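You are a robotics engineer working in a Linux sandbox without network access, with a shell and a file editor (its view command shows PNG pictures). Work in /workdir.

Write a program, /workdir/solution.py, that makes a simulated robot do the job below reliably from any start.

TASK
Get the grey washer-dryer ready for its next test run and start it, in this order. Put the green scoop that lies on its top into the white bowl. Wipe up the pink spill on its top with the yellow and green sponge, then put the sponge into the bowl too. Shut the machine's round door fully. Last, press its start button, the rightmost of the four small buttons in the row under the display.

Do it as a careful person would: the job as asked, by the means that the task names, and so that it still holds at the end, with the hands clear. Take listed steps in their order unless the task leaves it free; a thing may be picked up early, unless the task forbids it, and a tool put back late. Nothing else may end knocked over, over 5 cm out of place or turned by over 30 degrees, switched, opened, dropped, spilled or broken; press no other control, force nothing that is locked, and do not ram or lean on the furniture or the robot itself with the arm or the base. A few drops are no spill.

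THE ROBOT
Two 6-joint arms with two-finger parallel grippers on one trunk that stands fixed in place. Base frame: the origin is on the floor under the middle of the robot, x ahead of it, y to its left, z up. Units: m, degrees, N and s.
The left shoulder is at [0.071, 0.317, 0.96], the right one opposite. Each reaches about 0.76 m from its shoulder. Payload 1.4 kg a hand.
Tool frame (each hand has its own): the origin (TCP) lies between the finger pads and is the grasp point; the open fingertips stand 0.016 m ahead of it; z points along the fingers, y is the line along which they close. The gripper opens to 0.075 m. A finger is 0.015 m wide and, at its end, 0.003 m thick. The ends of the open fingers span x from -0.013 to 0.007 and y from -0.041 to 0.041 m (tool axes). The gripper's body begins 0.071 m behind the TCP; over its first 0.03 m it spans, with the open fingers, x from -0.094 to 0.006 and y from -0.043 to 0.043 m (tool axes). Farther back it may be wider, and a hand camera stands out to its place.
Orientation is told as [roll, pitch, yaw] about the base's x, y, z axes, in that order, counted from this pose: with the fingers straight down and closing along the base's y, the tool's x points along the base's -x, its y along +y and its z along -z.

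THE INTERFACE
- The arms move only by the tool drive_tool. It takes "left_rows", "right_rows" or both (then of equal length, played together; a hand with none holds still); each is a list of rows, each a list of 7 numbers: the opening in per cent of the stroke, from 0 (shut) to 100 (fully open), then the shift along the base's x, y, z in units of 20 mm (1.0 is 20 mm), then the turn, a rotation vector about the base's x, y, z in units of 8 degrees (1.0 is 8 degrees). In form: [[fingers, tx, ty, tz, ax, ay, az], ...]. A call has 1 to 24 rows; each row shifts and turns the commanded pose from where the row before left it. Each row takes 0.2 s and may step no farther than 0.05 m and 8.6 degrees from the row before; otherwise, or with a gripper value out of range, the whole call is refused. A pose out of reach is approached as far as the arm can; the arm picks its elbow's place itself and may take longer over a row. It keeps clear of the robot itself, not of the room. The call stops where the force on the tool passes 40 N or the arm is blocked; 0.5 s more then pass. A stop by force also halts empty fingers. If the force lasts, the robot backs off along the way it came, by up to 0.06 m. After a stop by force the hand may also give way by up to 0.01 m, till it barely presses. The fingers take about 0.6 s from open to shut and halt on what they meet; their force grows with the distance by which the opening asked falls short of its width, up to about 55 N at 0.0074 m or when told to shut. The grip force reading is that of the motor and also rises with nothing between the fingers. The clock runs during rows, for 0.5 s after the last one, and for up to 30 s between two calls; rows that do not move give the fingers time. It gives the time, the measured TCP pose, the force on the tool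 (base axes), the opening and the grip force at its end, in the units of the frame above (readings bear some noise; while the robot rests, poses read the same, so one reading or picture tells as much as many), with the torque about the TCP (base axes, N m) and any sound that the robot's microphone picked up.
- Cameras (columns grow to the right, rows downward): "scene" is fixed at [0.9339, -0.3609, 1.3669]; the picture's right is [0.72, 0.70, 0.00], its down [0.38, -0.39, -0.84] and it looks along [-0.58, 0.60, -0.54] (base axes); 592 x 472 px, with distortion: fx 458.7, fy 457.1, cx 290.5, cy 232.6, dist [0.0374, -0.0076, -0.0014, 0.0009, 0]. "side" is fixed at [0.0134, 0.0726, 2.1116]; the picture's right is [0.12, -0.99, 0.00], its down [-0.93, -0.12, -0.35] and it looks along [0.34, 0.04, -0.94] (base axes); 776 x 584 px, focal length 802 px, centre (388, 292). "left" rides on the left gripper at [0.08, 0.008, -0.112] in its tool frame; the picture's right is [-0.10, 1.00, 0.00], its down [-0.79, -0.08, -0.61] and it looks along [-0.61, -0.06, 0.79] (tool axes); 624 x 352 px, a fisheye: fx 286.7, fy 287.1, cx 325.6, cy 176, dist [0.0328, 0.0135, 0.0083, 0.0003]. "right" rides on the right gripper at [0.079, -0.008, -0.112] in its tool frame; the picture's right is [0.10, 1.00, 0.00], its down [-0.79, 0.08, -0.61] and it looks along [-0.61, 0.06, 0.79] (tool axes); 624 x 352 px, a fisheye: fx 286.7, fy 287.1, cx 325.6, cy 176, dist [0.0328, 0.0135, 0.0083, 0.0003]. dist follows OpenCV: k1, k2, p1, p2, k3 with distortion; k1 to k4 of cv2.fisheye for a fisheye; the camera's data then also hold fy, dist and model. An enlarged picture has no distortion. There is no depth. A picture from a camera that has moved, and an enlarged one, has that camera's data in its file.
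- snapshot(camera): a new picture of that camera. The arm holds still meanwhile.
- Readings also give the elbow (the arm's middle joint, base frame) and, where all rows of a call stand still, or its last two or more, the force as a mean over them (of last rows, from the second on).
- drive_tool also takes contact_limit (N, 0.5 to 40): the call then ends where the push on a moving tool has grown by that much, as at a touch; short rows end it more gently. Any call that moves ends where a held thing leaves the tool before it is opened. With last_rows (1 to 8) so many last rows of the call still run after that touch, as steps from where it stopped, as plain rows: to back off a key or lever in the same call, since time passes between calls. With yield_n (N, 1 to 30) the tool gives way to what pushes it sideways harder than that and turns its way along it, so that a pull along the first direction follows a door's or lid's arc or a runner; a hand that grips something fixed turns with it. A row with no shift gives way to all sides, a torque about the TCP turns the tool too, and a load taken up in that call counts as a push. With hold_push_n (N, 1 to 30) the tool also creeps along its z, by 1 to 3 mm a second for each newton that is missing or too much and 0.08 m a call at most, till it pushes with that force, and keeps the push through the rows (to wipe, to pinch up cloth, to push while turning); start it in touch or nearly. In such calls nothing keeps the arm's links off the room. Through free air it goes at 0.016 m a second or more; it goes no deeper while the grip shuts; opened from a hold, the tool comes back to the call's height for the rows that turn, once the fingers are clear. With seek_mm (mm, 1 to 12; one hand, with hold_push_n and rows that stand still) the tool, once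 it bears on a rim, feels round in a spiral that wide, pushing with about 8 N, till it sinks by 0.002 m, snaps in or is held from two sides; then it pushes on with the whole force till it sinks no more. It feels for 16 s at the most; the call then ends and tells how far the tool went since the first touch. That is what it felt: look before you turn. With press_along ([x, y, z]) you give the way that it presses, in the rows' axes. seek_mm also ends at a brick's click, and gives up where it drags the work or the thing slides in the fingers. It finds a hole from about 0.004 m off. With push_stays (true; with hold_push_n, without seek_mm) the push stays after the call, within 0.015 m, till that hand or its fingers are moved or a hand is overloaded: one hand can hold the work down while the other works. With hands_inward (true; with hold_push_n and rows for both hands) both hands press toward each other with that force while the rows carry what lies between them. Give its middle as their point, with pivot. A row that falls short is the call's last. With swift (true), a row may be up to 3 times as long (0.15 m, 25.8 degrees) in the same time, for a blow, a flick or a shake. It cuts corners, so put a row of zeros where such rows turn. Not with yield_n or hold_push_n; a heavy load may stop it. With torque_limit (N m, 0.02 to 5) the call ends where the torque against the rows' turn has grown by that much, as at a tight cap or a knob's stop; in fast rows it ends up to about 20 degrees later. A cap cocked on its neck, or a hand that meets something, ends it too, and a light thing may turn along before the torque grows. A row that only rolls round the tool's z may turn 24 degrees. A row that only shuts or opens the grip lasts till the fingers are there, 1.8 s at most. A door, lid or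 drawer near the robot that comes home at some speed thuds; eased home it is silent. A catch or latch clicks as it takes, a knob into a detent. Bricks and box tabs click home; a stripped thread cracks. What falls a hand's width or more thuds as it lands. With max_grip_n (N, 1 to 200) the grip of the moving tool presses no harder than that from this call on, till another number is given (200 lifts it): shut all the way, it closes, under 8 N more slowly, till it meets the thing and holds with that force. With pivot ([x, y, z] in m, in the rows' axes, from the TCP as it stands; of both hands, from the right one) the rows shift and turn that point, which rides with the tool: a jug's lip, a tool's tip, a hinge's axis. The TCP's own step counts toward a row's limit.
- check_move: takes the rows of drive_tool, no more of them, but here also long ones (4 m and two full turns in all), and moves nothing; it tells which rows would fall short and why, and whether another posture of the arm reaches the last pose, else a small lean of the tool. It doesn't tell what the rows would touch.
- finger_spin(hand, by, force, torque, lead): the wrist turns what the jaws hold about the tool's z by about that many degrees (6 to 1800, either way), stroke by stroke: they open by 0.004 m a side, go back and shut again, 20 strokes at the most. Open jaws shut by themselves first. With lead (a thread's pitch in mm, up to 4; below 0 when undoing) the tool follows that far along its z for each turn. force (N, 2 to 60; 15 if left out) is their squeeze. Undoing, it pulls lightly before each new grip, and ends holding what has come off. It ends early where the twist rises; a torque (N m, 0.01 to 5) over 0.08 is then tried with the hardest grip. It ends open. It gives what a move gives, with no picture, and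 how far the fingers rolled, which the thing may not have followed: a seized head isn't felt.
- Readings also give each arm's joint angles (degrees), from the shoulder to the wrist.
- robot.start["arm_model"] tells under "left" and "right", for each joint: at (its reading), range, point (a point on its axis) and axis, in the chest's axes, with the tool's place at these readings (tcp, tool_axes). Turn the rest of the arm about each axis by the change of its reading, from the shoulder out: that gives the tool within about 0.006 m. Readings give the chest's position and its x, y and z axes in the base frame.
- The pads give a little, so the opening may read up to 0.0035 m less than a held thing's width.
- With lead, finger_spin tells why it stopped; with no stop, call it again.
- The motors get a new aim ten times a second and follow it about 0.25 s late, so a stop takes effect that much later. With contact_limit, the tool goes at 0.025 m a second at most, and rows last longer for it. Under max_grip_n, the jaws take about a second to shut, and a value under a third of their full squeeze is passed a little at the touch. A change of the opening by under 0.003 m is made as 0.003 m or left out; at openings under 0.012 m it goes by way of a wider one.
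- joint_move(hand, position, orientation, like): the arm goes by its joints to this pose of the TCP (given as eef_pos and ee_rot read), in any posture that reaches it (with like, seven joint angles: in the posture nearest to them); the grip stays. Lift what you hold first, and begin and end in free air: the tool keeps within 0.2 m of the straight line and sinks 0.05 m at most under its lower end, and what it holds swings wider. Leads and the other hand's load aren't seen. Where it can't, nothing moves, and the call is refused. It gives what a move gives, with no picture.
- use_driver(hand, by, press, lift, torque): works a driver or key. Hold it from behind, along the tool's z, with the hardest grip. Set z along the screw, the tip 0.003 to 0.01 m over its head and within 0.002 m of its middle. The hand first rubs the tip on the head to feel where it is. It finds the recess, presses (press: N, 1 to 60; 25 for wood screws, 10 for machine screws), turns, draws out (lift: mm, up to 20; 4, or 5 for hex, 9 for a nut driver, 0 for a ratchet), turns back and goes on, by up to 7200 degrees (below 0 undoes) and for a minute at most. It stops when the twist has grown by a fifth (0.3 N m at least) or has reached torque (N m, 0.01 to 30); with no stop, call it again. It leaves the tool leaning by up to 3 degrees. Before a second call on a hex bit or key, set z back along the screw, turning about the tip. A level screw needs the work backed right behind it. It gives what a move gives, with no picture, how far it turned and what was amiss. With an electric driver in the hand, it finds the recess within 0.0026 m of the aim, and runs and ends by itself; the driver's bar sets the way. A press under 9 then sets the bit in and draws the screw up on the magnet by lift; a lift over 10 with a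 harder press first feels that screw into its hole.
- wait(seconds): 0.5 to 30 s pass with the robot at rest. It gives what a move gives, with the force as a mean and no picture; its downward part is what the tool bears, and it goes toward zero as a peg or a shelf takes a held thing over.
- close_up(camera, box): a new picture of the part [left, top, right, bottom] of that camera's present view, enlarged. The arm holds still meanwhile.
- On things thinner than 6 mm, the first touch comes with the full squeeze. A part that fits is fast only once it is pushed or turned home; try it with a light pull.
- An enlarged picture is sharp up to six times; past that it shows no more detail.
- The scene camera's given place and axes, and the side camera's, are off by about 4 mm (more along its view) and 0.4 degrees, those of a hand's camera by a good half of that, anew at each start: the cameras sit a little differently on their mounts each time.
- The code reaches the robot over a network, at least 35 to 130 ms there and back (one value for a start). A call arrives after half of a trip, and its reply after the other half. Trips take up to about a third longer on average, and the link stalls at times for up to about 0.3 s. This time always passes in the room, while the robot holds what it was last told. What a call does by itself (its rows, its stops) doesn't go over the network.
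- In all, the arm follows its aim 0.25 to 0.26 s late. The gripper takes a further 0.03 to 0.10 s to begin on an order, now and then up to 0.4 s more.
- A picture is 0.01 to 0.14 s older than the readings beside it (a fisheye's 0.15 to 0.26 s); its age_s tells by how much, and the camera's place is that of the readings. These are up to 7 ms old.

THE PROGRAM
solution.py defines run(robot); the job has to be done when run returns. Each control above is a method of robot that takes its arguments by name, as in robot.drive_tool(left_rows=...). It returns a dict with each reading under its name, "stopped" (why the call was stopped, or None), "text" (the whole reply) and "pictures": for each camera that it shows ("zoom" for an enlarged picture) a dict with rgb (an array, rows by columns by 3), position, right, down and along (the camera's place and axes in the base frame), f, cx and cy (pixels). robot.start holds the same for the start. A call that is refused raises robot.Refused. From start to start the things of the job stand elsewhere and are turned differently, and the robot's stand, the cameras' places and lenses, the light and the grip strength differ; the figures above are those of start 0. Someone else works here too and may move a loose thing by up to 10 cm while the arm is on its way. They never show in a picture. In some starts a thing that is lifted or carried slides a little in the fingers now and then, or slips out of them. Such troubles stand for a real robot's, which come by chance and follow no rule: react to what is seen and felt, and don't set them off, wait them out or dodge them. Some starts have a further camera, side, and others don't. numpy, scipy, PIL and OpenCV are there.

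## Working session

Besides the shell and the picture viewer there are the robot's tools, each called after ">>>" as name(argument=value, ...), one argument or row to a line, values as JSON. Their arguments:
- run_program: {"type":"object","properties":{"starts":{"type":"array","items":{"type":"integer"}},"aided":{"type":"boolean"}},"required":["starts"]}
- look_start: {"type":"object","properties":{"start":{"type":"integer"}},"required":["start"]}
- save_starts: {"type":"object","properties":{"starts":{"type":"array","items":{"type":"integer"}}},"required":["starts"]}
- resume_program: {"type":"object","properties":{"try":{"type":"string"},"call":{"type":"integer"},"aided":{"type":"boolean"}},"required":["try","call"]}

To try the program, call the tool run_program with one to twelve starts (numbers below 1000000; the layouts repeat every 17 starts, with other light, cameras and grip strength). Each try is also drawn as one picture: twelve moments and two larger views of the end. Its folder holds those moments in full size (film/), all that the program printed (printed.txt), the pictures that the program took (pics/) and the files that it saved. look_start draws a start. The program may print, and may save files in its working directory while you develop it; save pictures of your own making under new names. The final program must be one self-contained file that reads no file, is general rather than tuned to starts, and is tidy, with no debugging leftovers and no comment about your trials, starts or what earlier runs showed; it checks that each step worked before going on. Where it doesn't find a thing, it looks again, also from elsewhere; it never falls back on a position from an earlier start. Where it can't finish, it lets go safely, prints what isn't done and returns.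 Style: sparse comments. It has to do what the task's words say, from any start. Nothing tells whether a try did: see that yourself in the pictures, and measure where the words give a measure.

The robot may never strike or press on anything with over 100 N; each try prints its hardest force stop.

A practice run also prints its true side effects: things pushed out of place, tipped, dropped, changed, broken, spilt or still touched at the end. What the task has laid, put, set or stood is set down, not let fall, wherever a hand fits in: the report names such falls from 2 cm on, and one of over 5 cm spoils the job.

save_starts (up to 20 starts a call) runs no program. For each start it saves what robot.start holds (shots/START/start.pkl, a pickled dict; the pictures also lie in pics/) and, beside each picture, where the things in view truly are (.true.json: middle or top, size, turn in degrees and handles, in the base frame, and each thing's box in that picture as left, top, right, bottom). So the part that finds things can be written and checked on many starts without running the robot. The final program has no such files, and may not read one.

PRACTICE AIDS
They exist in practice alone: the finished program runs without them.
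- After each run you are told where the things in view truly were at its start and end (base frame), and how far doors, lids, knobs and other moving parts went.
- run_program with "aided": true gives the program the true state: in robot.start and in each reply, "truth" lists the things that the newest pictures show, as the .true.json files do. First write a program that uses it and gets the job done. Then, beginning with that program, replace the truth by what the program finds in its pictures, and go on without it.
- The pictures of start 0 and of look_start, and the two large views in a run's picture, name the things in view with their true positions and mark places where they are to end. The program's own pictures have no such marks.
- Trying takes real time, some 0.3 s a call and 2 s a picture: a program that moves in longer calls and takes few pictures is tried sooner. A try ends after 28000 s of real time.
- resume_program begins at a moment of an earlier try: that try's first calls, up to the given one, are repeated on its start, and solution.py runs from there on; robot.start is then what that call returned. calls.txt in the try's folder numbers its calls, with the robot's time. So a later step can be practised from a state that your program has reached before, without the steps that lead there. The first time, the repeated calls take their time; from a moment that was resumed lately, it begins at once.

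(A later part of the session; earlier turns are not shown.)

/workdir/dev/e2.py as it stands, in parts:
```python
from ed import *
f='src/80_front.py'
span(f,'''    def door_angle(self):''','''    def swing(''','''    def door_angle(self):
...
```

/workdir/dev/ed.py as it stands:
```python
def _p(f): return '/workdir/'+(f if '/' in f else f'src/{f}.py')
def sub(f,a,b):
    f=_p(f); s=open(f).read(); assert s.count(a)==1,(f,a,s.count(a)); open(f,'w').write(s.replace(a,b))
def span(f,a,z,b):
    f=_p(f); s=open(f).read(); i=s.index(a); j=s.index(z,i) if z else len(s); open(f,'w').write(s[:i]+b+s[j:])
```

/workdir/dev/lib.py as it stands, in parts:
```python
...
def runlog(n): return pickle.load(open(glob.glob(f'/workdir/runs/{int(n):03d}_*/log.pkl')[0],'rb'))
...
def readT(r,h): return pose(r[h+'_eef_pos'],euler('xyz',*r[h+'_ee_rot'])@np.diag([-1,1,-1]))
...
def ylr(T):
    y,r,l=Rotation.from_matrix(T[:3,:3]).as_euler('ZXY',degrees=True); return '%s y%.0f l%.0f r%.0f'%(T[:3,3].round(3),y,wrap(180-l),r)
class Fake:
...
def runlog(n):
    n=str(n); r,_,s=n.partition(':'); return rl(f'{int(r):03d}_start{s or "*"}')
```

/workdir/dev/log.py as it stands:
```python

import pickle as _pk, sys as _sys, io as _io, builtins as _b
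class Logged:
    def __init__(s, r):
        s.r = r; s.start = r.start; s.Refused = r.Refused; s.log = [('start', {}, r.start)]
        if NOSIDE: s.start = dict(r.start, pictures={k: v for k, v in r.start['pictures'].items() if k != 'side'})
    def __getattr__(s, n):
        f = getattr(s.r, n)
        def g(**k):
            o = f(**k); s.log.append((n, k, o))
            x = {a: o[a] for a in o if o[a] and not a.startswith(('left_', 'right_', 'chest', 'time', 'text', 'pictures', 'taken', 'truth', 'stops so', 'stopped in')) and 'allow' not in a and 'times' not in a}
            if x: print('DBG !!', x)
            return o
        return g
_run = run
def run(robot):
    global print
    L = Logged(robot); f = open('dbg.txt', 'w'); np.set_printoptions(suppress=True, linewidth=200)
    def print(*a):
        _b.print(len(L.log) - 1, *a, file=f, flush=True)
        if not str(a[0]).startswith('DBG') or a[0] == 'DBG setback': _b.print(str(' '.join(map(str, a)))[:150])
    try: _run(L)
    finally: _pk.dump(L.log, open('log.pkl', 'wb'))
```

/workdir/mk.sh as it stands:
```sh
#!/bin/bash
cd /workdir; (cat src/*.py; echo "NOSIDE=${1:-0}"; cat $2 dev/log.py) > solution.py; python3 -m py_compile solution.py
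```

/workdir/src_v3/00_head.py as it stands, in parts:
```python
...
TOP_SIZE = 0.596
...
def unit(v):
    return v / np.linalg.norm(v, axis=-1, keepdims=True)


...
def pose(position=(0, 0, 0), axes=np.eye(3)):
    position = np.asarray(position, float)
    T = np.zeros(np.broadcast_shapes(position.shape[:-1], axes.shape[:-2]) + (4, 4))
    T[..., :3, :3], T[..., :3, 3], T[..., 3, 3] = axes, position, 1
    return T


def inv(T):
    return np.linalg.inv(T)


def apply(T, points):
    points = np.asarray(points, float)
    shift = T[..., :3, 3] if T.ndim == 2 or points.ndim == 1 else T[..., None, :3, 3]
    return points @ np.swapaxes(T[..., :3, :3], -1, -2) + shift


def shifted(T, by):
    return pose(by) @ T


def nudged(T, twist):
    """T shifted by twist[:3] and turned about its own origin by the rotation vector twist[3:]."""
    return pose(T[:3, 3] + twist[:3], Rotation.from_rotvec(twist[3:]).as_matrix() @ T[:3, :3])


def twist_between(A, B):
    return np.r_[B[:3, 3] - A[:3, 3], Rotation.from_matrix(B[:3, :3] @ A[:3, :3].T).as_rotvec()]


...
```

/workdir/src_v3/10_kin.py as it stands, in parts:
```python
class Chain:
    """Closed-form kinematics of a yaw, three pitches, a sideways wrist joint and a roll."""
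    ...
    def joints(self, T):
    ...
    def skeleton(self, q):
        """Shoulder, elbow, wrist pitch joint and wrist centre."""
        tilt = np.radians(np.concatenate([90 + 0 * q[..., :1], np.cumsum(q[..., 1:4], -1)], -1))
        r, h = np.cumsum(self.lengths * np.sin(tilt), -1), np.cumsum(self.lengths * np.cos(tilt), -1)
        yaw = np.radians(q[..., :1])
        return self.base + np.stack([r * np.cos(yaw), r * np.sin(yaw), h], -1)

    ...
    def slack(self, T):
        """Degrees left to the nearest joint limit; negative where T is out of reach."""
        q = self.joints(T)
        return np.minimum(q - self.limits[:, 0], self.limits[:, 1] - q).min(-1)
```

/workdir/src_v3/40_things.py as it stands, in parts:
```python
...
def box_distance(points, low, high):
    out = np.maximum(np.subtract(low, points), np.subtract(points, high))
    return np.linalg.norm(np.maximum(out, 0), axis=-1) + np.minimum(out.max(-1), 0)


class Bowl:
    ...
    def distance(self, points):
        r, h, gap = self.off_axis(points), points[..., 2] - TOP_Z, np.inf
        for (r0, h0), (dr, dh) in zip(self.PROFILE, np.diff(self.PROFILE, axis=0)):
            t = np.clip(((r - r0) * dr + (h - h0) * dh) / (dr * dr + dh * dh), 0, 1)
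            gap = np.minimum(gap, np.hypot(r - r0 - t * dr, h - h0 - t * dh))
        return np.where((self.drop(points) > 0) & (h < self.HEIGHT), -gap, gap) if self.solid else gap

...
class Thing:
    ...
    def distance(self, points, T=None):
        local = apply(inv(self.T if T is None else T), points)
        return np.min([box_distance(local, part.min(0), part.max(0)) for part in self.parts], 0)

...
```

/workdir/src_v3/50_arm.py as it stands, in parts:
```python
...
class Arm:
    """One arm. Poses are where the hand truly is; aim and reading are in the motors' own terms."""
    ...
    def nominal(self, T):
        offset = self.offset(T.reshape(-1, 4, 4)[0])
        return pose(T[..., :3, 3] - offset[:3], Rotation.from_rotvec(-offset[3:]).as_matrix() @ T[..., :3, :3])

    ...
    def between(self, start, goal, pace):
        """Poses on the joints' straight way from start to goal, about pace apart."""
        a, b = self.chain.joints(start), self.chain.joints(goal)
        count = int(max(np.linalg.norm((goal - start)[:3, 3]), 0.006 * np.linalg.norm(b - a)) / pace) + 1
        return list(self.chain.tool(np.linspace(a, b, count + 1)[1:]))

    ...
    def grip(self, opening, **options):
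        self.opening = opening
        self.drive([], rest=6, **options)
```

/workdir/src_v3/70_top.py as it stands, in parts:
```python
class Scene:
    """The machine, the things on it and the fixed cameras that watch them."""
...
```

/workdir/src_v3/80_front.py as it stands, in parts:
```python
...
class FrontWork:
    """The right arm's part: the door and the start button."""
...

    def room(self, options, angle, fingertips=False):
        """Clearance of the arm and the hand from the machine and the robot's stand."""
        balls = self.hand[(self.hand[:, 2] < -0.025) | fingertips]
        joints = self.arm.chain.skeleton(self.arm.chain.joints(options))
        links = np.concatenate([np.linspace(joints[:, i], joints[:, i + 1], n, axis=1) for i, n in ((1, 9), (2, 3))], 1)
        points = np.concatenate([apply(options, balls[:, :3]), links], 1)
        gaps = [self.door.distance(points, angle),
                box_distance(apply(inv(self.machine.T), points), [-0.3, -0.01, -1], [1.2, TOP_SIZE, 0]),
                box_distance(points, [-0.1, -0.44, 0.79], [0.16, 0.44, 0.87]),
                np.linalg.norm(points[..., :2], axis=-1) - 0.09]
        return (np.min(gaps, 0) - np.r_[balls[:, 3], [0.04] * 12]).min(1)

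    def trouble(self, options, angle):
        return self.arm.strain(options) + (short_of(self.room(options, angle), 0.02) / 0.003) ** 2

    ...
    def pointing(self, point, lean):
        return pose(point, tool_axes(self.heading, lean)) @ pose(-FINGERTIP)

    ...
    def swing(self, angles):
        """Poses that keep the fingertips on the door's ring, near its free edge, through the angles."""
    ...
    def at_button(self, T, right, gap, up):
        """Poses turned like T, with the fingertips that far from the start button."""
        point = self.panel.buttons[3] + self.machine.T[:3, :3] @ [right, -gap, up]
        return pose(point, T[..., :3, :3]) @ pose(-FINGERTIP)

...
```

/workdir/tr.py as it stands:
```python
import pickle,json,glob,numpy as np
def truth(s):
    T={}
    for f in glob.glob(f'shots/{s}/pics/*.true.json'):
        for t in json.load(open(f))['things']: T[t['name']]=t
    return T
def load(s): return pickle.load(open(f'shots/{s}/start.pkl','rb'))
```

>>> run_program(
  starts=[19,27,22,34],
)

```text
start 19: the program ran to its end; ended at 161 s after 97 calls; force stops 0; side effects: sponge was laid on the spill, not wiped over it; picture: runs/018_start19/film.png
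truly, at the start (base frame, m): powder scoop middle [0.651, 0.51, 0.866], turned -45.0 degrees; weighing bowl middle [0.626, 0.337, 0.902], turned -45.0 degrees; sponge middle [0.393, 0.528, 0.868]; grey washer-dryer door middle [0.338, 0.228, 0.552], turned to 25.0 degrees (shut 0.0, open 135.0); grey washer-dryer start button middle [0.44, 0.249, 0.784], slid to -0.0 (shut 0.0, open 0.002); grey washer-dryer program dial middle [0.312, 0.363, 0.797], turned to 45.0 degrees (shut 0.0, open 315.0); grey washer-dryer prewash button middle [0.416, 0.273, 0.784], slid to -0.0 (shut 0.0, open 0.002); slim washer temperature dial middle [-0.149, 0.881, 0.762], turned to 30.0 degrees (shut -90.0, open 90.0)
truly, at the end (base frame, m): powder scoop middle [0.651, 0.51, 0.866], turned -45.0 degrees; weighing bowl middle [0.626, 0.337, 0.902], turned -45.0 degrees; sponge middle [0.393, 0.528, 0.868]; grey washer-dryer door middle [0.338, 0.228, 0.552], turned to 25.0 degrees (shut 0.0, open 135.0); grey washer-dryer start button middle [0.44, 0.249, 0.784], slid to -0.0 (shut 0.0, open 0.002); grey washer-dryer program dial middle [0.312, 0.363, 0.797], turned to 45.0 degrees (shut 0.0, open 315.0); grey washer-dryer delay button middle [0.367, 0.321, 0.784], slid to -0.0 (shut 0.0, open 0.002); masking tape strip middle [0.401, 0.289, 0.831], turned -45.0 degrees
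truly, parts that move: grey washer-dryer door turns from 0 (shut) to 135 (open) degrees: 25 at the start, 25 to 25 on the way, 25 at the end; grey washer-dryer start button slides from 0 (shut) to 2 (open) mm: -0 at the start, -0 to -0 on the way, -0 at the end; grey washer-dryer program dial turns from 0 (shut) to 315 (open) degrees: 45 at the start, 45 to 45 on the way, 45 at the end; grey washer-dryer prewash button slides from 0 (shut) to 2 (open) mm: -0 at the start, -0 to -0 on the way, -0 at the end; slim washer temperature dial turns from -90 (shut) to 90 (open) degrees: 30 at the start, 30 to 30 on the way, 30 at the end; grey washer-dryer power button slides from 0 (shut) to 2 (open) mm: -0 at the start, -0 to -0 on the way, -0 at the end; grey washer-dryer delay button slides from 0 (shut) to 2 (open) mm: -0 at the start, -0 to -0 on the way, -0 at the end; grey washer-dryer spin dial turns from -90 (shut) to 90 (open) degrees: 30 at the start, 30 to 30 on the way, 30 at the end
DBG setback mode A
Trying again: the bowl is not where it was
Trying again: the bowl is not where it was
Trying again: the bowl is not where it was
Trying again: there is no way to grasp the scoop
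Trying again: the bowl is not where it was
Trying again: the scoop is not where it was
Not done: scoop into the bowl, wipe up the spill, sponge into the bowl, shut the door, press start (the scoop is not where it was).

start 27: the program ran to its end; ended at 159 s after 135 calls; force stops 0; side effects: sponge was laid on the spill, not wiped over it; picture: runs/018_start27/film.png
truly, at the start (base frame, m): powder scoop middle [0.687, 0.474, 0.866], turned -45.0 degrees; weighing bowl middle [0.662, 0.301, 0.902], turned -45.0 degrees; sponge middle [0.429, 0.492, 0.868]; grey washer-dryer door middle [0.373, 0.192, 0.552], turned to 25.0 degrees (shut 0.0, open 135.0); grey washer-dryer start button middle [0.475, 0.213, 0.784], slid to -0.0 (shut 0.0, open 0.002); grey washer-dryer power button middle [0.315, 0.373, 0.817], slid to -0.0 (shut 0.0, open 0.002); grey washer-dryer program dial middle [0.347, 0.327, 0.797], turned to 45.0 degrees (shut 0.0, open 315.0); grey washer-dryer delay button middle [0.403, 0.285, 0.784], slid to -0.0 (shut 0.0, open 0.002); grey washer-dryer rinse plus button middle [0.427, 0.261, 0.784], slid to -0.0 (shut 0.0, open 0.002); masking tape strip middle [0.436, 0.254, 0.831], turned -45.0 degrees; slim washer temperature dial middle [-0.113, 0.846, 0.762], turned to 30.0 degrees (shut -90.0, open 90.0); grey washer-dryer prewash button middle [0.451, 0.237, 0.784], slid to -0.0 (shut 0.0, open 0.002)
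truly, at the end (base frame, m): powder scoop middle [0.656, 0.299, 0.87], turned 35.0 degrees; weighing bowl middle [0.662, 0.301, 0.902], turned -45.0 degrees; sponge middle [0.432, 0.49, 0.868]; grey washer-dryer door middle [0.373, 0.192, 0.552], turned to 25.0 degrees (shut 0.0, open 135.0); grey washer-dryer start button middle [0.475, 0.213, 0.784], slid to -0.0 (shut 0.0, open 0.002); grey washer-dryer power button middle [0.315, 0.373, 0.817], slid to -0.0 (shut 0.0, open 0.002); grey washer-dryer program dial middle [0.347, 0.327, 0.797], turned to 45.0 degrees (shut 0.0, open 315.0); grey washer-dryer delay button middle [0.403, 0.285, 0.784], slid to -0.0 (shut 0.0, open 0.002); masking tape strip middle [0.436, 0.254, 0.831], turned -45.0 degrees; grey washer-dryer rinse plus button middle [0.427, 0.261, 0.784], slid to -0.0 (shut 0.0, open 0.002)
truly, parts that move: grey washer-dryer door turns from 0 (shut) to 135 (open) degrees: 25 at the start, 25 to 25 on the way, 25 at the end; grey washer-dryer start button slides from 0 (shut) to 2 (open) mm: -0 at the start, -0 to -0 on the way, -0 at the end; grey washer-dryer power button slides from 0 (shut) to 2 (open) mm: -0 at the start, -0 to -0 on the way, -0 at the end; grey washer-dryer program dial turns from 0 (shut) to 315 (open) degrees: 45 at the start, 45 to 45 on the way, 45 at the end; grey washer-dryer delay button slides from 0 (shut) to 2 (open) mm: -0 at the start, -0 to -0 on the way, -0 at the end; grey washer-dryer rinse plus button slides from 0 (shut) to 2 (open) mm: -0 at the start, -0 to -0 on the way, -0 at the end; slim washer temperature dial turns from -90 (shut) to 90 (open) degrees: 30 at the start, 30 to 30 on the way, 30 at the end; grey washer-dryer prewash button slides from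 0 (shut) to 2 (open) mm: -0 at the start, -0 to -0 on the way, -0 at the end
DBG setback mode A
Trying again: emulated
Trying again: emulated
Trying again: emulated
Trying again: emulated
Trying again: emulated
Trying again: emulated
Trying again: emulated
Trying again: emulated
Not done: wipe up the spill, sponge into the bowl, shut the door, press start (emulated).

start 22: the program ran to its end; ended at 34 s after 13 calls; force stops 0; side effects: sponge was laid on the spill, not wiped over it; picture: runs/018_start22/film.png
truly, at the start (base frame, m): powder scoop middle [0.581, 0.51, 0.866], turned -45.0 degrees; weighing bowl middle [0.556, 0.337, 0.902], turned -45.0 degrees; sponge middle [0.322, 0.528, 0.868]; grey washer-dryer door middle [0.267, 0.228, 0.552], turned to 25.0 degrees (shut 0.0, open 135.0); grey washer-dryer start button middle [0.369, 0.249, 0.784], slid to -0.0 (shut 0.0, open 0.002); grey washer-dryer power button middle [0.209, 0.408, 0.817], slid to -0.0 (shut 0.0, open 0.002); grey washer-dryer program dial middle [0.241, 0.363, 0.797], turned to 45.0 degrees (shut 0.0, open 315.0); grey washer-dryer delay button middle [0.297, 0.321, 0.784], slid to -0.0 (shut 0.0, open 0.002); grey washer-dryer rinse plus button middle [0.321, 0.297, 0.784], slid to -0.0 (shut 0.0, open 0.002); masking tape strip middle [0.33, 0.289, 0.831], turned -45.0 degrees; grey washer-dryer prewash button middle [0.345, 0.273, 0.784], slid to -0.0 (shut 0.0, open 0.002)
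truly, at the end (base frame, m): powder scoop middle [0.581, 0.51, 0.866], turned -45.0 degrees; weighing bowl middle [0.556, 0.337, 0.902], turned -45.0 degrees; sponge middle [0.322, 0.528, 0.868]; grey washer-dryer door middle [0.267, 0.228, 0.552], turned to 25.0 degrees (shut 0.0, open 135.0); grey washer-dryer start button middle [0.369, 0.249, 0.784], slid to -0.0 (shut 0.0, open 0.002); grey washer-dryer power button middle [0.209, 0.408, 0.817], slid to -0.0 (shut 0.0, open 0.002); grey washer-dryer program dial middle [0.241, 0.363, 0.797], turned to 45.0 degrees (shut 0.0, open 315.0); grey washer-dryer delay button middle [0.297, 0.321, 0.784], slid to -0.0 (shut 0.0, open 0.002); masking tape strip middle [0.33, 0.289, 0.831], turned -45.0 degrees; grey washer-dryer rinse plus button middle [0.321, 0.297, 0.784], slid to -0.0 (shut 0.0, open 0.002); grey washer-dryer prewash button middle [0.345, 0.273, 0.784], slid to -0.0 (shut 0.0, open 0.002)
truly, parts that move: grey washer-dryer door turns from 0 (shut) to 135 (open) degrees: 25 at the start, 25 to 25 on the way, 25 at the end; grey washer-dryer start button slides from 0 (shut) to 2 (open) mm: -0 at the start, -0 to -0 on the way, -0 at the end; grey washer-dryer power button slides from 0 (shut) to 2 (open) mm: -0 at the start, -0 to -0 on the way, -0 at the end; grey washer-dryer program dial turns from 0 (shut) to 315 (open) degrees: 45 at the start, 45 to 45 on the way, 45 at the end; grey washer-dryer delay button slides from 0 (shut) to 2 (open) mm: -0 at the start, -0 to -0 on the way, -0 at the end; grey washer-dryer rinse plus button slides from 0 (shut) to 2 (open) mm: -0 at the start, -0 to -0 on the way, -0 at the end; grey washer-dryer prewash button slides from 0 (shut) to 2 (open)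 mm: -0 at the start, -0 to -0 on the way, -0 at the end; grey washer-dryer drum light button slides from 0 (shut) to 2 (open) mm: -0 at the start, -0 to -0 on the way, -0 at the end
DBG setback mode C
Trying again: the right arm fell short
Trying again: the right arm fell short
Not done: shut the door, press start (the right arm fell short).

start 34: the program ran to its end; ended at 158 s after 81 calls; force stops 0; side effects: sponge was laid on the spill, not wiped over it; picture: runs/018_start34/film.png
truly, at the start (base frame, m): powder scoop middle [0.651, 0.439, 0.866], turned -45.0 degrees; weighing bowl middle [0.626, 0.266, 0.902], turned -45.0 degrees; sponge middle [0.393, 0.457, 0.868]; grey washer-dryer door middle [0.338, 0.157, 0.552], turned to 25.0 degrees (shut 0.0, open 135.0); grey washer-dryer start button middle [0.44, 0.178, 0.784], slid to -0.0 (shut 0.0, open 0.002); grey washer-dryer program dial middle [0.312, 0.292, 0.797], turned to 45.0 degrees (shut 0.0, open 315.0); grey washer-dryer delay button middle [0.367, 0.25, 0.784], slid to -0.0 (shut 0.0, open 0.002); grey washer-dryer drum light button middle [0.527, 0.091, 0.814], slid to -0.0 (shut 0.0, open 0.002); grey washer-dryer rinse plus button middle [0.392, 0.226, 0.784], slid to -0.0 (shut 0.0, open 0.002); masking tape strip middle [0.401, 0.219, 0.831], turned -45.0 degrees; grey washer-dryer spin dial middle [0.486, 0.121, 0.796], turned to 30.0 degrees (shut -90.0, open 90.0); slim washer temperature dial middle [-0.149, 0.81, 0.762], turned to 30.0 degrees (shut -90.0, open 90.0)
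truly, at the end (base frame, m): powder scoop middle [0.651, 0.439, 0.866], turned -45.0 degrees; weighing bowl middle [0.626, 0.266, 0.902], turned -45.0 degrees; sponge middle [0.393, 0.457, 0.868]; grey washer-dryer door middle [0.41, 0.21, 0.552], turned to -0.0 degrees (shut 0.0, open 135.0); grey washer-dryer start button middle [0.44, 0.178, 0.784], slid to -0.0 (shut 0.0, open 0.002); grey washer-dryer power button middle [0.28, 0.338, 0.817], slid to -0.0 (shut 0.0, open 0.002); grey washer-dryer program dial middle [0.312, 0.292, 0.797], turned to 45.0 degrees (shut 0.0, open 315.0); grey washer-dryer drum light button middle [0.527, 0.091, 0.814], slid to -0.0 (shut 0.0, open 0.002); grey washer-dryer delay button middle [0.367, 0.25, 0.784], slid to -0.0 (shut 0.0, open 0.002)
truly, parts that move: grey washer-dryer door turns from 0 (shut) to 135 (open) degrees: 25 at the start, -0 to 25 on the way, -0 at the end; grey washer-dryer start button slides from 0 (shut) to 2 (open) mm: -0 at the start, -0 to -0 on the way, -0 at the end; grey washer-dryer program dial turns from 0 (shut) to 315 (open) degrees: 45 at the start, 45 to 45 on the way, 45 at the end; grey washer-dryer delay button slides from 0 (shut) to 2 (open) mm: -0 at the start, -0 to -0 on the way, -0 at the end; grey washer-dryer drum light button slides from 0 (shut) to 2 (open) mm: -0 at the start, -0 to -0 on the way, -0 at the end; grey washer-dryer rinse plus button slides from 0 (shut) to 2 (open) mm: -0 at the start, -0 to -0 on the way, -0 at the end; grey washer-dryer spin dial turns from -90 (shut) to 90 (open) degrees: 30 at the start, 30 to 30 on the way, 30 at the end; slim washer temperature dial turns from -90 (shut) to 90 (open) degrees: 30 at the start, 30 to 30 on the way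, 30 at the end
DBG setback mode C
Trying again: the door did not latch
```

```bash
cd /workdir; cut -c1-260 runs/018_start22/dbg.txt; cd dev; python3 - <<'E'
from lib import *
L=runlog('18:22')
print(ylr(readT(L[0][2],'left')),ylr(readT(L[0][2],'right')))
for i,(n,k,o) in enumerate(L[1:],1):
    if n=='drive_tool': print(i,list(k)[0],len(list(k.values())[0]),ylr(readT(o,'left')),ylr(readT(o,'right')),o['right_joint angles'],[l for l in o['text'].split('\n') if 'reach' in l or 'short' in l])
E
cd ..; grep -E "machine|bowl \[" runs/018_start19/dbg.txt | head -8 | cut -c1-200;  grep -E "machine" runs/018_start27/dbg.txt; grep -E "door" runs/018_start34/dbg.txt
```

```text
0 DBG setback mode C
5 DBG door [23.] [79.8]
7 DBG !! {'right hand out of reach, approached as far as the arm can': "row 11 (row 11: the arm would meet the robot's body; short by 0.007 m and 0.0 degrees)"}
8 DBG !! {'right hand out of reach, approached as far as the arm can': "row 1 (row 1: the arm would meet the robot's body; short by 0.005 m and 0.0 degrees)"}
8 Trying again: the right arm fell short
8 DBG trace False
9 DBG !! {'right hand out of reach, approached as far as the arm can': "row 1 (row 1: the arm would meet the robot's body; short by 0.006 m and 1.0 degrees)"}
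9 Trying again: the right arm fell short
9 DBG trace False
10 DBG !! {'right hand out of reach, approached as far as the arm can': "row 3 (row 3: the arm would meet the robot's body; short by 0.004 m and 1.0 degrees)"}
10 Not done: shut the door, press start (the right arm fell short).
[0.187 0.621 0.887] y0 l0 r-0 [ 0.399 -0.298  0.884] y0 l0 r0
1 left_rows 9 [0.188 0.625 1.   ] y2 l3 r4 [ 0.399 -0.298  0.884] y0 l0 r0 [0.1, 26.8, 0.0, 93.2, 59.6, 89.6, -0.3] []
2 right_rows 6 [0.188 0.625 1.   ] y3 l3 r5 [ 0.399 -0.298  0.884] y0 l0 r0 [0.1, 26.8, 0.0, 93.2, 59.6, 89.6, -0.3] []
3 right_rows 3 [0.188 0.625 1.   ] y3 l3 r5 [ 0.399 -0.298  0.884] y0 l0 r0 [0.1, 26.8, 0.0, 93.2, 59.6, 89.6, -0.3] []
6 right_rows 24 [0.188 0.625 1.001] y3 l3 r5 [ 0.352 -0.022  0.706] y32 l30 r23 [34.6, 44.1, 0.0, 124.3, -20.7, 71.8, 14.2] []
7 right_rows 13 [0.188 0.625 1.001] y3 l3 r5 [0.22  0.076 0.672] y48 l36 r31 [56.8, 54.8, 0.0, 129.4, -47.2, 71.2, 26.1] ["right hand out of reach, approached as far as the arm can: row 11 (row 11: the arm would meet the robot's body; short by 0.007 m and 0.0 degrees)"]
8 right_rows 24 [0.188 0.625 1.001] y3 l3 r5 [0.22  0.076 0.672] y49 l36 r31 [56.8, 54.7, 0.0, 129.4, -47.2, 71.2, 26.1] ["right hand out of reach, approached as far as the arm can: row 1 (row 1: the arm would meet the robot's body; short by 0.005 m and 0.0 degrees)"]
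9 right_rows 8 [0.188 0.625 1.001] y3 l3 r5 [0.22  0.076 0.672] y49 l36 r31 [56.9, 54.8, 0.0, 129.4, -47.3, 71.2, 26.1] ["right hand out of reach, approached as far as the arm can: row 1 (row 1: the arm would meet the robot's body; short by 0.006 m and 1.0 degrees)"]
10 right_rows 9 [0.188 0.625 1.001] y3 l3 r5 [0.21  0.07  0.671] y49 l35 r32 [56.6, 55.0, 0.0, 130.5, -47.3, 68.6, 25.9] ["right hand out of reach, approached as far as the arm can: row 3 (row 3: the arm would meet the robot's body; short by 0.004 m and 1.0 degrees)"]
11 right_rows 9 [0.188 0.625 1.001] y3 l3 r5 [0.182 0.038 0.663] y52 l28 r36 [54.8, 54.9, 0.0, 133.3, -42.6, 60.8, 21.6] []
12 right_rows 24 [0.188 0.625 1.001] y3 l3 r5 [ 0.411 -0.194  0.783] y11 l10 r10 [12.0, 34.2, 0.0, 107.3, 28.6, 80.0, 2.9] []
13 right_rows 10 [0.188 0.625 1.001] y3 l3 r5 [ 0.393 -0.299  0.867] y2 l1 r2 [-0.3, 26.1, 0.0, 98.3, 54.5, 88.4, -2.4] []
0 DBG machine 1 False [[0.707, 0.708, 0.0, 0.407], [-0.708, 0.707, 0.0, 0.291]]
5 DBG machine 1 False [[0.707, 0.708, 0.0, 0.407], [-0.708, 0.707, 0.0, 0.291]]
5 DBG machine 1 False [[0.707, 0.708, 0.0, 0.407], [-0.708, 0.707, 0.0, 0.291]]
5 DBG machine 1 True [[0.208, 0.978, 0.0, 0.608], [-0.978, 0.208, 0.0, 0.445]]
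7 DBG bowl [0.9223 0.6533 0.852 ] True off [0. 0. 0. 0. 0. 0.]
11 DBG bowl [0.9223 0.6533 0.852 ] False off [ 0.0176  0.0134  0.0142  0.0963 -0.0746 -0.0159]
14 DBG bowl [0.657  0.6786 0.852 ] True off [ 0.0167  0.0125  0.0193  0.1018 -0.0848  0.0013]
17 DBG bowl [0.9223 0.6533 0.852 ] True off [ 0.0143  0.0114  0.0216  0.1001 -0.0837  0.0072]
0 DBG machine 1 False [[0.71, 0.704, 0.0, 0.443], [-0.704, 0.71, 0.0, 0.242]]
5 DBG machine 1 False [[0.71, 0.704, 0.0, 0.443], [-0.704, 0.71, 0.0, 0.242]]
5 DBG machine 1 False [[0.71, 0.704, 0.0, 0.443], [-0.704, 0.71, 0.0, 0.242]]
5 DBG machine 1 True [[0.715, 0.699, 0.0, 0.449], [-0.699, 0.715, 0.0, 0.267]]
5 DBG door [23.] [68.5]
14 DBG door [6.] [70.3]
14 Trying again: the door did not latch
19 DBG door [6.] [70.6]
43 DBG door [0.] [82.1]
```

```bash
cd /workdir/dev; cat > t.py <<'E'
from lib import *
for d in sorted(glob.glob('/workdir/runs/0*/log.pkl')):
    if int(d.split('/')[3][:3]) not in (8,10,11,16,18): continue
    L=pickle.load(open(d,'rb')); st=L[0][2]
    ch=Chain(st['arm_model']['right'],pose(st['chest position'],np.array(st['chest axes']).T)); aim=readT(st,'right'); best=(9,); msg=''
    for i,(n,k,o) in enumerate(L):
        if n=='drive_tool' and 'right_rows' in k:
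            for j,r in enumerate(k['right_rows']):
                aim=nudged(aim,np.array(r[1:])*Arm.ROW); J=ch.skeleton(ch.joints(aim))
                if J[2,0]<best[0]: best=(J[2,0],i,j+1,J[2].round(3),J[3].round(3),ylr(aim))
                if '018_start22' in d and i==7: print('   ',j+1,J[2].round(3),J[3].round(3),ylr(aim))
            if o['stopped'] or 'out of reach' in o['text']: aim=readT(o,'right'); msg+=' !%d'%i*('out of reach' in o['text'])
    if best[0]<0.25: print(d.split('/')[3],*best[1:],msg)
E
python3 t.py; grep -l "robot's body" ../runs/*/dbg.txt ../runs/*/printed.txt
```

```text
008_start2 109 12 [ 0.213 -0.097  0.808] [ 0.248 -0.05   0.763] [0.288 0.049 0.629] y59 l53 r7 
008_start3 122 2 [0.195 0.028 0.921] [0.222 0.094 0.901] [0.323 0.204 0.815] y47 l75 r1 
008_start4 105 12 [ 0.213 -0.089  0.808] [ 0.247 -0.041  0.763] [0.288 0.058 0.629] y59 l53 r7 
008_start5 144 7 [0.187 0.02  0.927] [0.213 0.086 0.905] [0.307 0.199 0.815] y49 l73 r3 
008_start6 124 2 [0.192 0.029 0.924] [0.219 0.095 0.903] [0.319 0.205 0.817] y47 l75 r1 
008_start7 130 2 [0.193 0.026 0.924] [0.22  0.091 0.903] [0.321 0.199 0.816] y46 l74 r1 
010_start10 4 13 [ 0.219 -0.104  0.836] [ 0.258 -0.057  0.795] [0.306 0.047 0.666] y56 l56 r9 
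010_start14 50 12 [ 0.191 -0.002  0.93 ] [0.219 0.062 0.905] [0.306 0.176 0.811] y51 l71 r2 
010_start17 4 13 [ 0.217 -0.131  0.849] [ 0.255 -0.089  0.801] [0.277 0.016 0.667] y57 l51 r17 
010_start4 4 12 [ 0.22  -0.071  0.835] [ 0.255 -0.021  0.794] [0.29  0.089 0.666] y57 l55 r14 
010_start7 53 13 [ 0.197 -0.002  0.919] [0.226 0.061 0.894] [0.314 0.173 0.796] y47 l70 r7 
011_start10 112 13 [ 0.22  -0.101  0.836] [ 0.258 -0.053  0.795] [0.309 0.049 0.666] y55 l56 r8 
011_start12 160 12 [0.198 0.001 0.92 ] [0.226 0.063 0.894] [0.318 0.171 0.796] y49 l70 r2 
011_start18 107 6 [ 0.22  -0.094  0.824] [ 0.259 -0.044  0.786] [0.336 0.051 0.665] y48 l60 r3 
011_start29 155 13 [ 0.199 -0.001  0.918] [0.228 0.062 0.893] [0.319 0.171 0.796] y49 l71 r2 
011_start32 115 11 [ 0.219 -0.072  0.843] [ 0.253 -0.024  0.798] [0.278 0.084 0.667] y56 l52 r17 
011_start46 134 2 [0.198 0.021 0.927] [0.226 0.086 0.905] [0.324 0.196 0.816] y47 l74 r2 
016_start19 132 13 [ 0.21  -0.072  0.831] [ 0.244 -0.02   0.79 ] [0.282 0.089 0.663] y59 l56 r11 
016_start20 180 12 [0.198 0.009 0.928] [0.225 0.071 0.9  ] [0.319 0.175 0.799] y49 l69 r-2 
016_start21 140 13 [ 0.224 -0.082  0.833] [ 0.259 -0.034  0.789] [0.282 0.077 0.66 ] y57 l53 r18 
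016_start22 198 13 [0.183 0.004 0.925] [0.21  0.07  0.904] [0.307 0.183 0.818] y48 l75 r2 
016_start27 134 6 [ 0.223 -0.102  0.822] [ 0.263 -0.054  0.783] [0.34  0.034 0.657] y46 l58 r3 
016_start34 132 12 [ 0.22  -0.14   0.843] [ 0.259 -0.101  0.795] [0.282 0.003 0.659] y55 l50 r17 
    1 [ 0.305 -0.12   0.912] [ 0.338 -0.096  0.85 ] [ 0.337 -0.014  0.699] y34 l30 r24
    2 [ 0.296 -0.118  0.906] [ 0.329 -0.092  0.845] [ 0.327 -0.006  0.696] y36 l31 r25
    3 [ 0.286 -0.116  0.9  ] [ 0.32  -0.088  0.84 ] [0.316 0.001 0.694] y38 l32 r26
    4 [ 0.277 -0.114  0.895] [ 0.311 -0.085  0.836] [0.305 0.008 0.692] y40 l33 r27
    5 [ 0.267 -0.113  0.89 ] [ 0.301 -0.082  0.832] [0.294 0.014 0.69 ] y42 l35 r28
    6 [ 0.258 -0.104  0.885] [ 0.291 -0.071  0.828] [0.282 0.027 0.686] y43 l35 r29
    7 [ 0.249 -0.095  0.88 ] [ 0.281 -0.06   0.823] [0.269 0.039 0.682] y44 l35 r29
    8 [ 0.239 -0.086  0.874] [ 0.27  -0.049  0.818] [0.256 0.05  0.678] y45 l36 r30
    9 [ 0.228 -0.079  0.869] [ 0.258 -0.039  0.814] [0.242 0.061 0.675] y47 l36 r30
    10 [ 0.217 -0.071  0.863] [ 0.246 -0.03   0.809] [0.228 0.071 0.671] y48 l36 r31
    11 [ 0.206 -0.065  0.858] [ 0.233 -0.022  0.804] [0.212 0.08  0.667] y49 l36 r31
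    12 [ 0.206 -0.065  0.858] [ 0.233 -0.022  0.804] [0.212 0.08  0.667] y49 l36 r31
    13 [ 0.206 -0.065  0.858] [ 0.233 -0.022  0.804] [0.212 0.08  0.667] y49 l36 r31
018_start22 7 11 [ 0.206 -0.065  0.858] [ 0.233 -0.022  0.804] [0.212 0.08  0.667] y49 l36 r31  !7 !8 !9 !10
018_start34 21 13 [ 0.221 -0.132  0.836] [ 0.262 -0.089  0.792] [0.314 0.007 0.66 ] y53 l54 r7 
../runs/018_start22/dbg.txt
```

View /workdir/runs/018_start22/film.png

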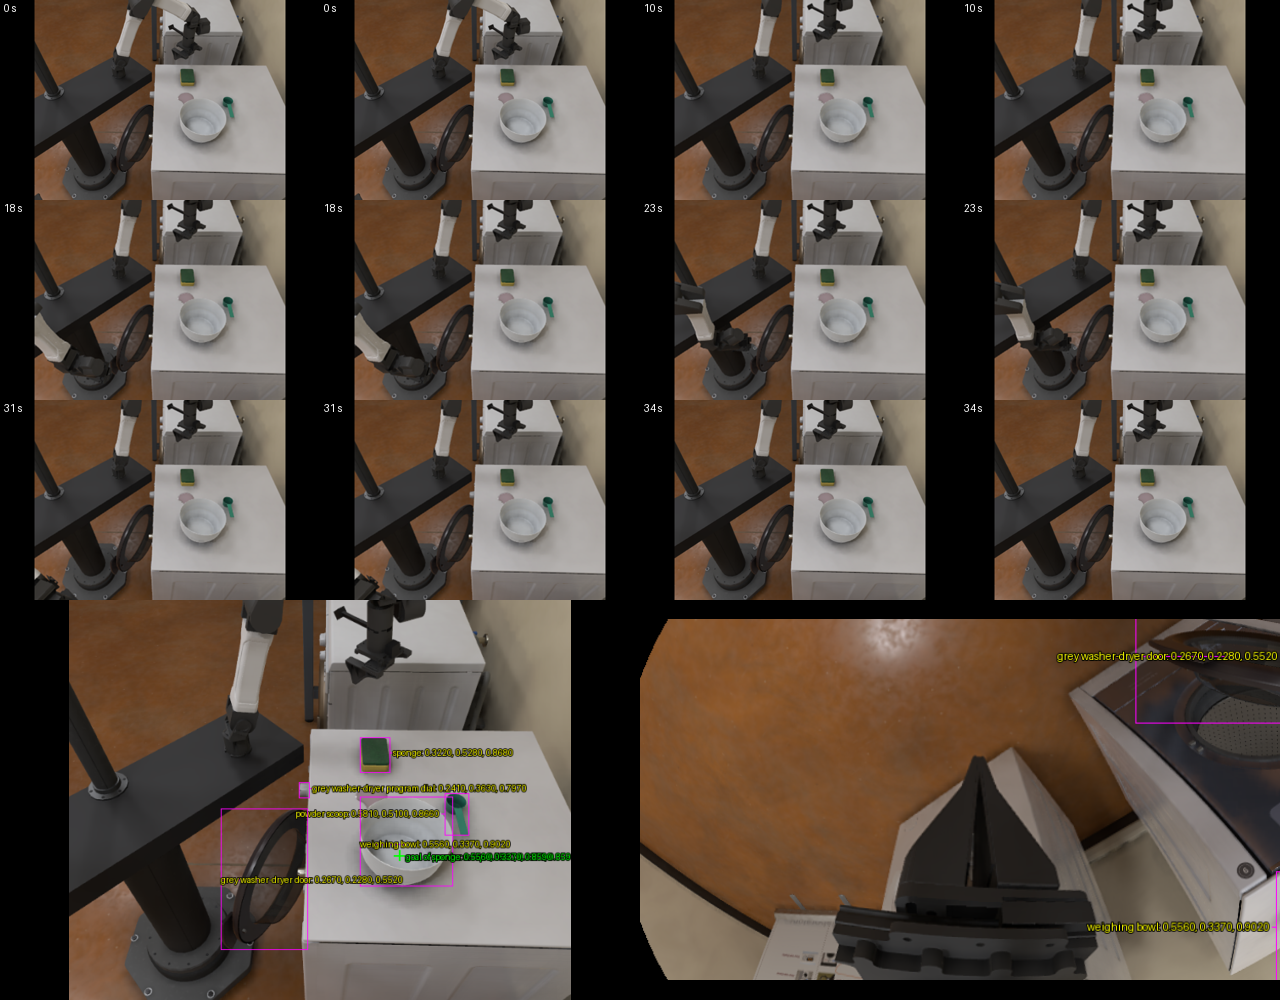

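```bash
cd /workdir/dev; cat > t.py <<'E'
from ed import *
span('80_front', '    def room(self, options, angle, fingertips=False):', '    def trouble', '''    def limb(self, options, balls):
        """The hand, the wrist and the forearm as balls: their middles and radii."""
        joints = self.arm.chain.skeleton(self.arm.chain.joints(options))
        links = [np.linspace(joints[:, i], joints[:, i + 1], n, axis=1) for i, n in ((1, 9), (2, 3))]
        return np.concatenate([apply(options, balls[:, :3]), *links], 1), np.r_[balls[:, 3], [0.04] * 12]

    def room_at_stand(self, options):
        """The robot keeps clear of its own stand by its readings, so these count here."""
        points, radii = self.limb(self.arm.nominal(options), self.hand[self.hand[:, 3] > 0])
        plate, trunk = box_distance(points, [-0.1, -0.44, 0.79], [0.17, 0.44, 0.87]), np.hypot(points[..., 0], points[..., 1]) - 0.09
        return (np.minimum(plate, trunk) - radii).min(1)

    def room(self, options, angle, fingertips=False):
        """Clearance of the arm and the hand from the door, the machine and the robot's stand."""
        points, radii = self.limb(options, self.hand[(self.hand[:, 2] < -0.025) | fingertips])
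        cabinet = box_distance(apply(inv(self.machine.T), points), [-0.3, -0.01, -1], [1.2, TOP_SIZE, 0])
        return np.minimum((np.minimum(self.door.distance(points, angle), cabinet) - radii).min(1), self.room_at_stand(options))

''')
E
python3 t.py; cat > ex8.py <<'E'

def run(robot):
    import pickle, re
    f = FrontWork(Scene(robot)); arm = f.arm; arm.grip(0); rnd = np.random.default_rng(0); out = []
    seeds = f.swing(np.arange(46, 2.5, -6)) + [f.at_button(f.pointing([0, 0, 0], 75), 0, g, 0.02) for g in (0.0, 0.05, 0.09)]
    for i in range(160):
        T = nudged(seeds[i % len(seeds)], np.r_[0.04, rnd.normal(0, 0.02, 2), rnd.normal(0, 0.15, 3)])
        d = unit(np.r_[-1, rnd.uniform(-1, 0.2), rnd.uniform(-0.5, 0.2)])
        if arm.slack(T) < 3: continue
        mid = arm.between(arm.aim, shifted(T, [0.05, 0, 0]), 0.2)
        aims = [arm.aim] + mid + [shifted(T, 0.006 * k * d) for k in range(24 - len(mid))]
        rows = [[0, *map(float, twist_between(a, b) / Arm.ROW)] for a, b in zip(aims, aims[1:])]
        try: o = robot.check_move(right_rows=rows)
        except robot.Refused as e: continue
        out.append((aims, o['text']))
    pickle.dump(out, open('probe.pkl', 'wb'))
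E
cd ..; ./mk.sh 0 dev/ex8.py
```

```text
(no output)
```

>>> run_program(
  starts=[22],
)

```text
start 22: the program ran to its end; ended at 12 s after 150 calls; force stops 0; side effects: sponge was laid on the spill, not wiped over it; picture: runs/019_start22/film.png
truly, at the start (base frame, m): powder scoop middle [0.581, 0.51, 0.866], turned -45.0 degrees; weighing bowl middle [0.556, 0.337, 0.902], turned -45.0 degrees; sponge middle [0.322, 0.528, 0.868]; grey washer-dryer door middle [0.267, 0.228, 0.552], turned to 25.0 degrees (shut 0.0, open 135.0); grey washer-dryer start button middle [0.369, 0.249, 0.784], slid to -0.0 (shut 0.0, open 0.002); grey washer-dryer power button middle [0.209, 0.408, 0.817], slid to -0.0 (shut 0.0, open 0.002); grey washer-dryer program dial middle [0.241, 0.363, 0.797], turned to 45.0 degrees (shut 0.0, open 315.0); grey washer-dryer delay button middle [0.297, 0.321, 0.784], slid to -0.0 (shut 0.0, open 0.002); grey washer-dryer rinse plus button middle [0.321, 0.297, 0.784], slid to -0.0 (shut 0.0, open 0.002); masking tape strip middle [0.33, 0.289, 0.831], turned -45.0 degrees; grey washer-dryer prewash button middle [0.345, 0.273, 0.784], slid to -0.0 (shut 0.0, open 0.002)
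truly, at the end (base frame, m): powder scoop middle [0.581, 0.51, 0.866], turned -45.0 degrees; weighing bowl middle [0.556, 0.337, 0.902], turned -45.0 degrees; sponge middle [0.322, 0.528, 0.868]; grey washer-dryer door middle [0.267, 0.228, 0.552], turned to 25.0 degrees (shut 0.0, open 135.0); grey washer-dryer start button middle [0.369, 0.249, 0.784], slid to -0.0 (shut 0.0, open 0.002); grey washer-dryer power button middle [0.209, 0.408, 0.817], slid to -0.0 (shut 0.0, open 0.002); grey washer-dryer program dial middle [0.241, 0.363, 0.797], turned to 45.0 degrees (shut 0.0, open 315.0); grey washer-dryer delay button middle [0.297, 0.321, 0.784], slid to -0.0 (shut 0.0, open 0.002); grey washer-dryer rinse plus button middle [0.321, 0.297, 0.784], slid to -0.0 (shut 0.0, open 0.002); masking tape strip middle [0.33, 0.289, 0.831], turned -45.0 degrees; grey washer-dryer prewash button middle [0.345, 0.273, 0.784], slid to -0.0 (shut 0.0, open 0.002)
truly, parts that move: grey washer-dryer door turns from 0 (shut) to 135 (open) degrees: 25 at the start, 25 to 25 on the way, 25 at the end; grey washer-dryer start button slides from 0 (shut) to 2 (open) mm: -0 at the start, -0 to -0 on the way, -0 at the end; grey washer-dryer power button slides from 0 (shut) to 2 (open) mm: -0 at the start, -0 to -0 on the way, -0 at the end; grey washer-dryer program dial turns from 0 (shut) to 315 (open) degrees: 45 at the start, 45 to 45 on the way, 45 at the end; grey washer-dryer delay button slides from 0 (shut) to 2 (open) mm: -0 at the start, -0 to -0 on the way, -0 at the end; grey washer-dryer rinse plus button slides from 0 (shut) to 2 (open) mm: -0 at the start, -0 to -0 on the way, -0 at the end; grey washer-dryer prewash button slides from 0 (shut) to 2 (open)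 mm: -0 at the start, -0 to -0 on the way, -0 at the end
```

```bash
cd /workdir/dev; cat > t.py <<'E'
from lib import *
import re, collections
P=pickle.load(open('/workdir/runs/019_start22/probe.pkl','rb')); L=runlog('19:22'); f=FrontWork(Scene(Fake(L[0][2])))
print(P[0][1][:400]); why=collections.Counter(); R=[]
for aims,t in P:
    m=re.findall(r'row (\d+)[^:]*: ([^;]*)',t)
    for a,w in m[:1]:
        why[w[:60]]+=1
        if 'body' in w:
            T=aims[int(a)]; J=f.arm.chain.skeleton(f.arm.chain.joints(T)); R.append((f.room_at_stand(T[None])[0],int(a),J[2].round(3),J[3].round(3),apply(T,[0.087,0,-0.122]).round(3)))
print(why); R.sort(key=lambda r:-r[0])
print([round(r[0]*1e3) for r in R])
for r in R[:8]: print(*r)
E
python3 t.py
```

```text
right hand would fall short: row 10, 11, 12, 13, 14, 15, 16, 17, 18, 19, 20, 21, 22, 23, 24 (row 10: the arm would meet the robot's body; short by 0.005 m and 0.0 degrees; no clear posture reaches the last pose from here)
Counter({"the arm would meet the robot's body": 127, 'joint 4 at its end (1 is at the shoulder)': 7})
[0, -1, -2, -2, -2, -2, -2, -2, -2, -2, -2, -3, -3, -3, -3, -3, -3, -3, -3, -3, -3, -3, -4, -4, -4, -4, -4, -4, -4, -4, -4, -4, -4, -4, -4, -4, -5, -5, -5, -5, -5, -5, -5, -5, -5, -5, -5, -5, -5, -5, -5, -5, -5, -5, -5, -5, -5, -6, -6, -6, -6, -6, -6, -6, -6, -6, -7, -7, -7, -7, -7, -7, -7, -7, -7, -8, -8, -8, -8, -8, -8, -8, -9, -9, -9, -9, -9, -9, -9, -9, -9, -9, -10, -10, -10, -10, -10, -11, -11, -12, -13, -13, -13, -14, -14, -14, -14, -15, -15, -15, -15, -15, -16, -17, -17, -17, -18, -19, -19, -19, -21, -22, -22, -23, -24, -26, -29]
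-0.000201801399884953 20 [ 0.21  -0.084  0.8  ] [ 0.234 -0.05   0.739] [ 0.099 -0.078  0.724]
-0.0014657586749529036 14 [ 0.209 -0.079  0.854] [ 0.241 -0.031  0.809] [ 0.173 -0.047  0.69 ]
-0.001740198154925092 19 [ 0.209 -0.073  0.799] [ 0.246 -0.017  0.768] [ 0.254 -0.041  0.632]
-0.0018608458357477972 17 [ 0.208 -0.148  0.804] [ 0.252 -0.103  0.764] [ 0.216 -0.116  0.631]
-0.0020682062612156146 15 [ 0.208 -0.083  0.857] [ 0.237 -0.04   0.804] [ 0.172 -0.076  0.687]
-0.0021120801438410594 16 [ 0.208 -0.127  0.863] [ 0.241 -0.089  0.81 ] [ 0.146 -0.112  0.712]
-0.002148392673199155 22 [ 0.208 -0.134  0.807] [ 0.25  -0.086  0.77 ] [ 0.217 -0.096  0.636]
-0.0022013624299894105 24 [ 0.208 -0.125  0.791] [ 0.25  -0.075  0.757] [ 0.194 -0.073  0.63 ]
```

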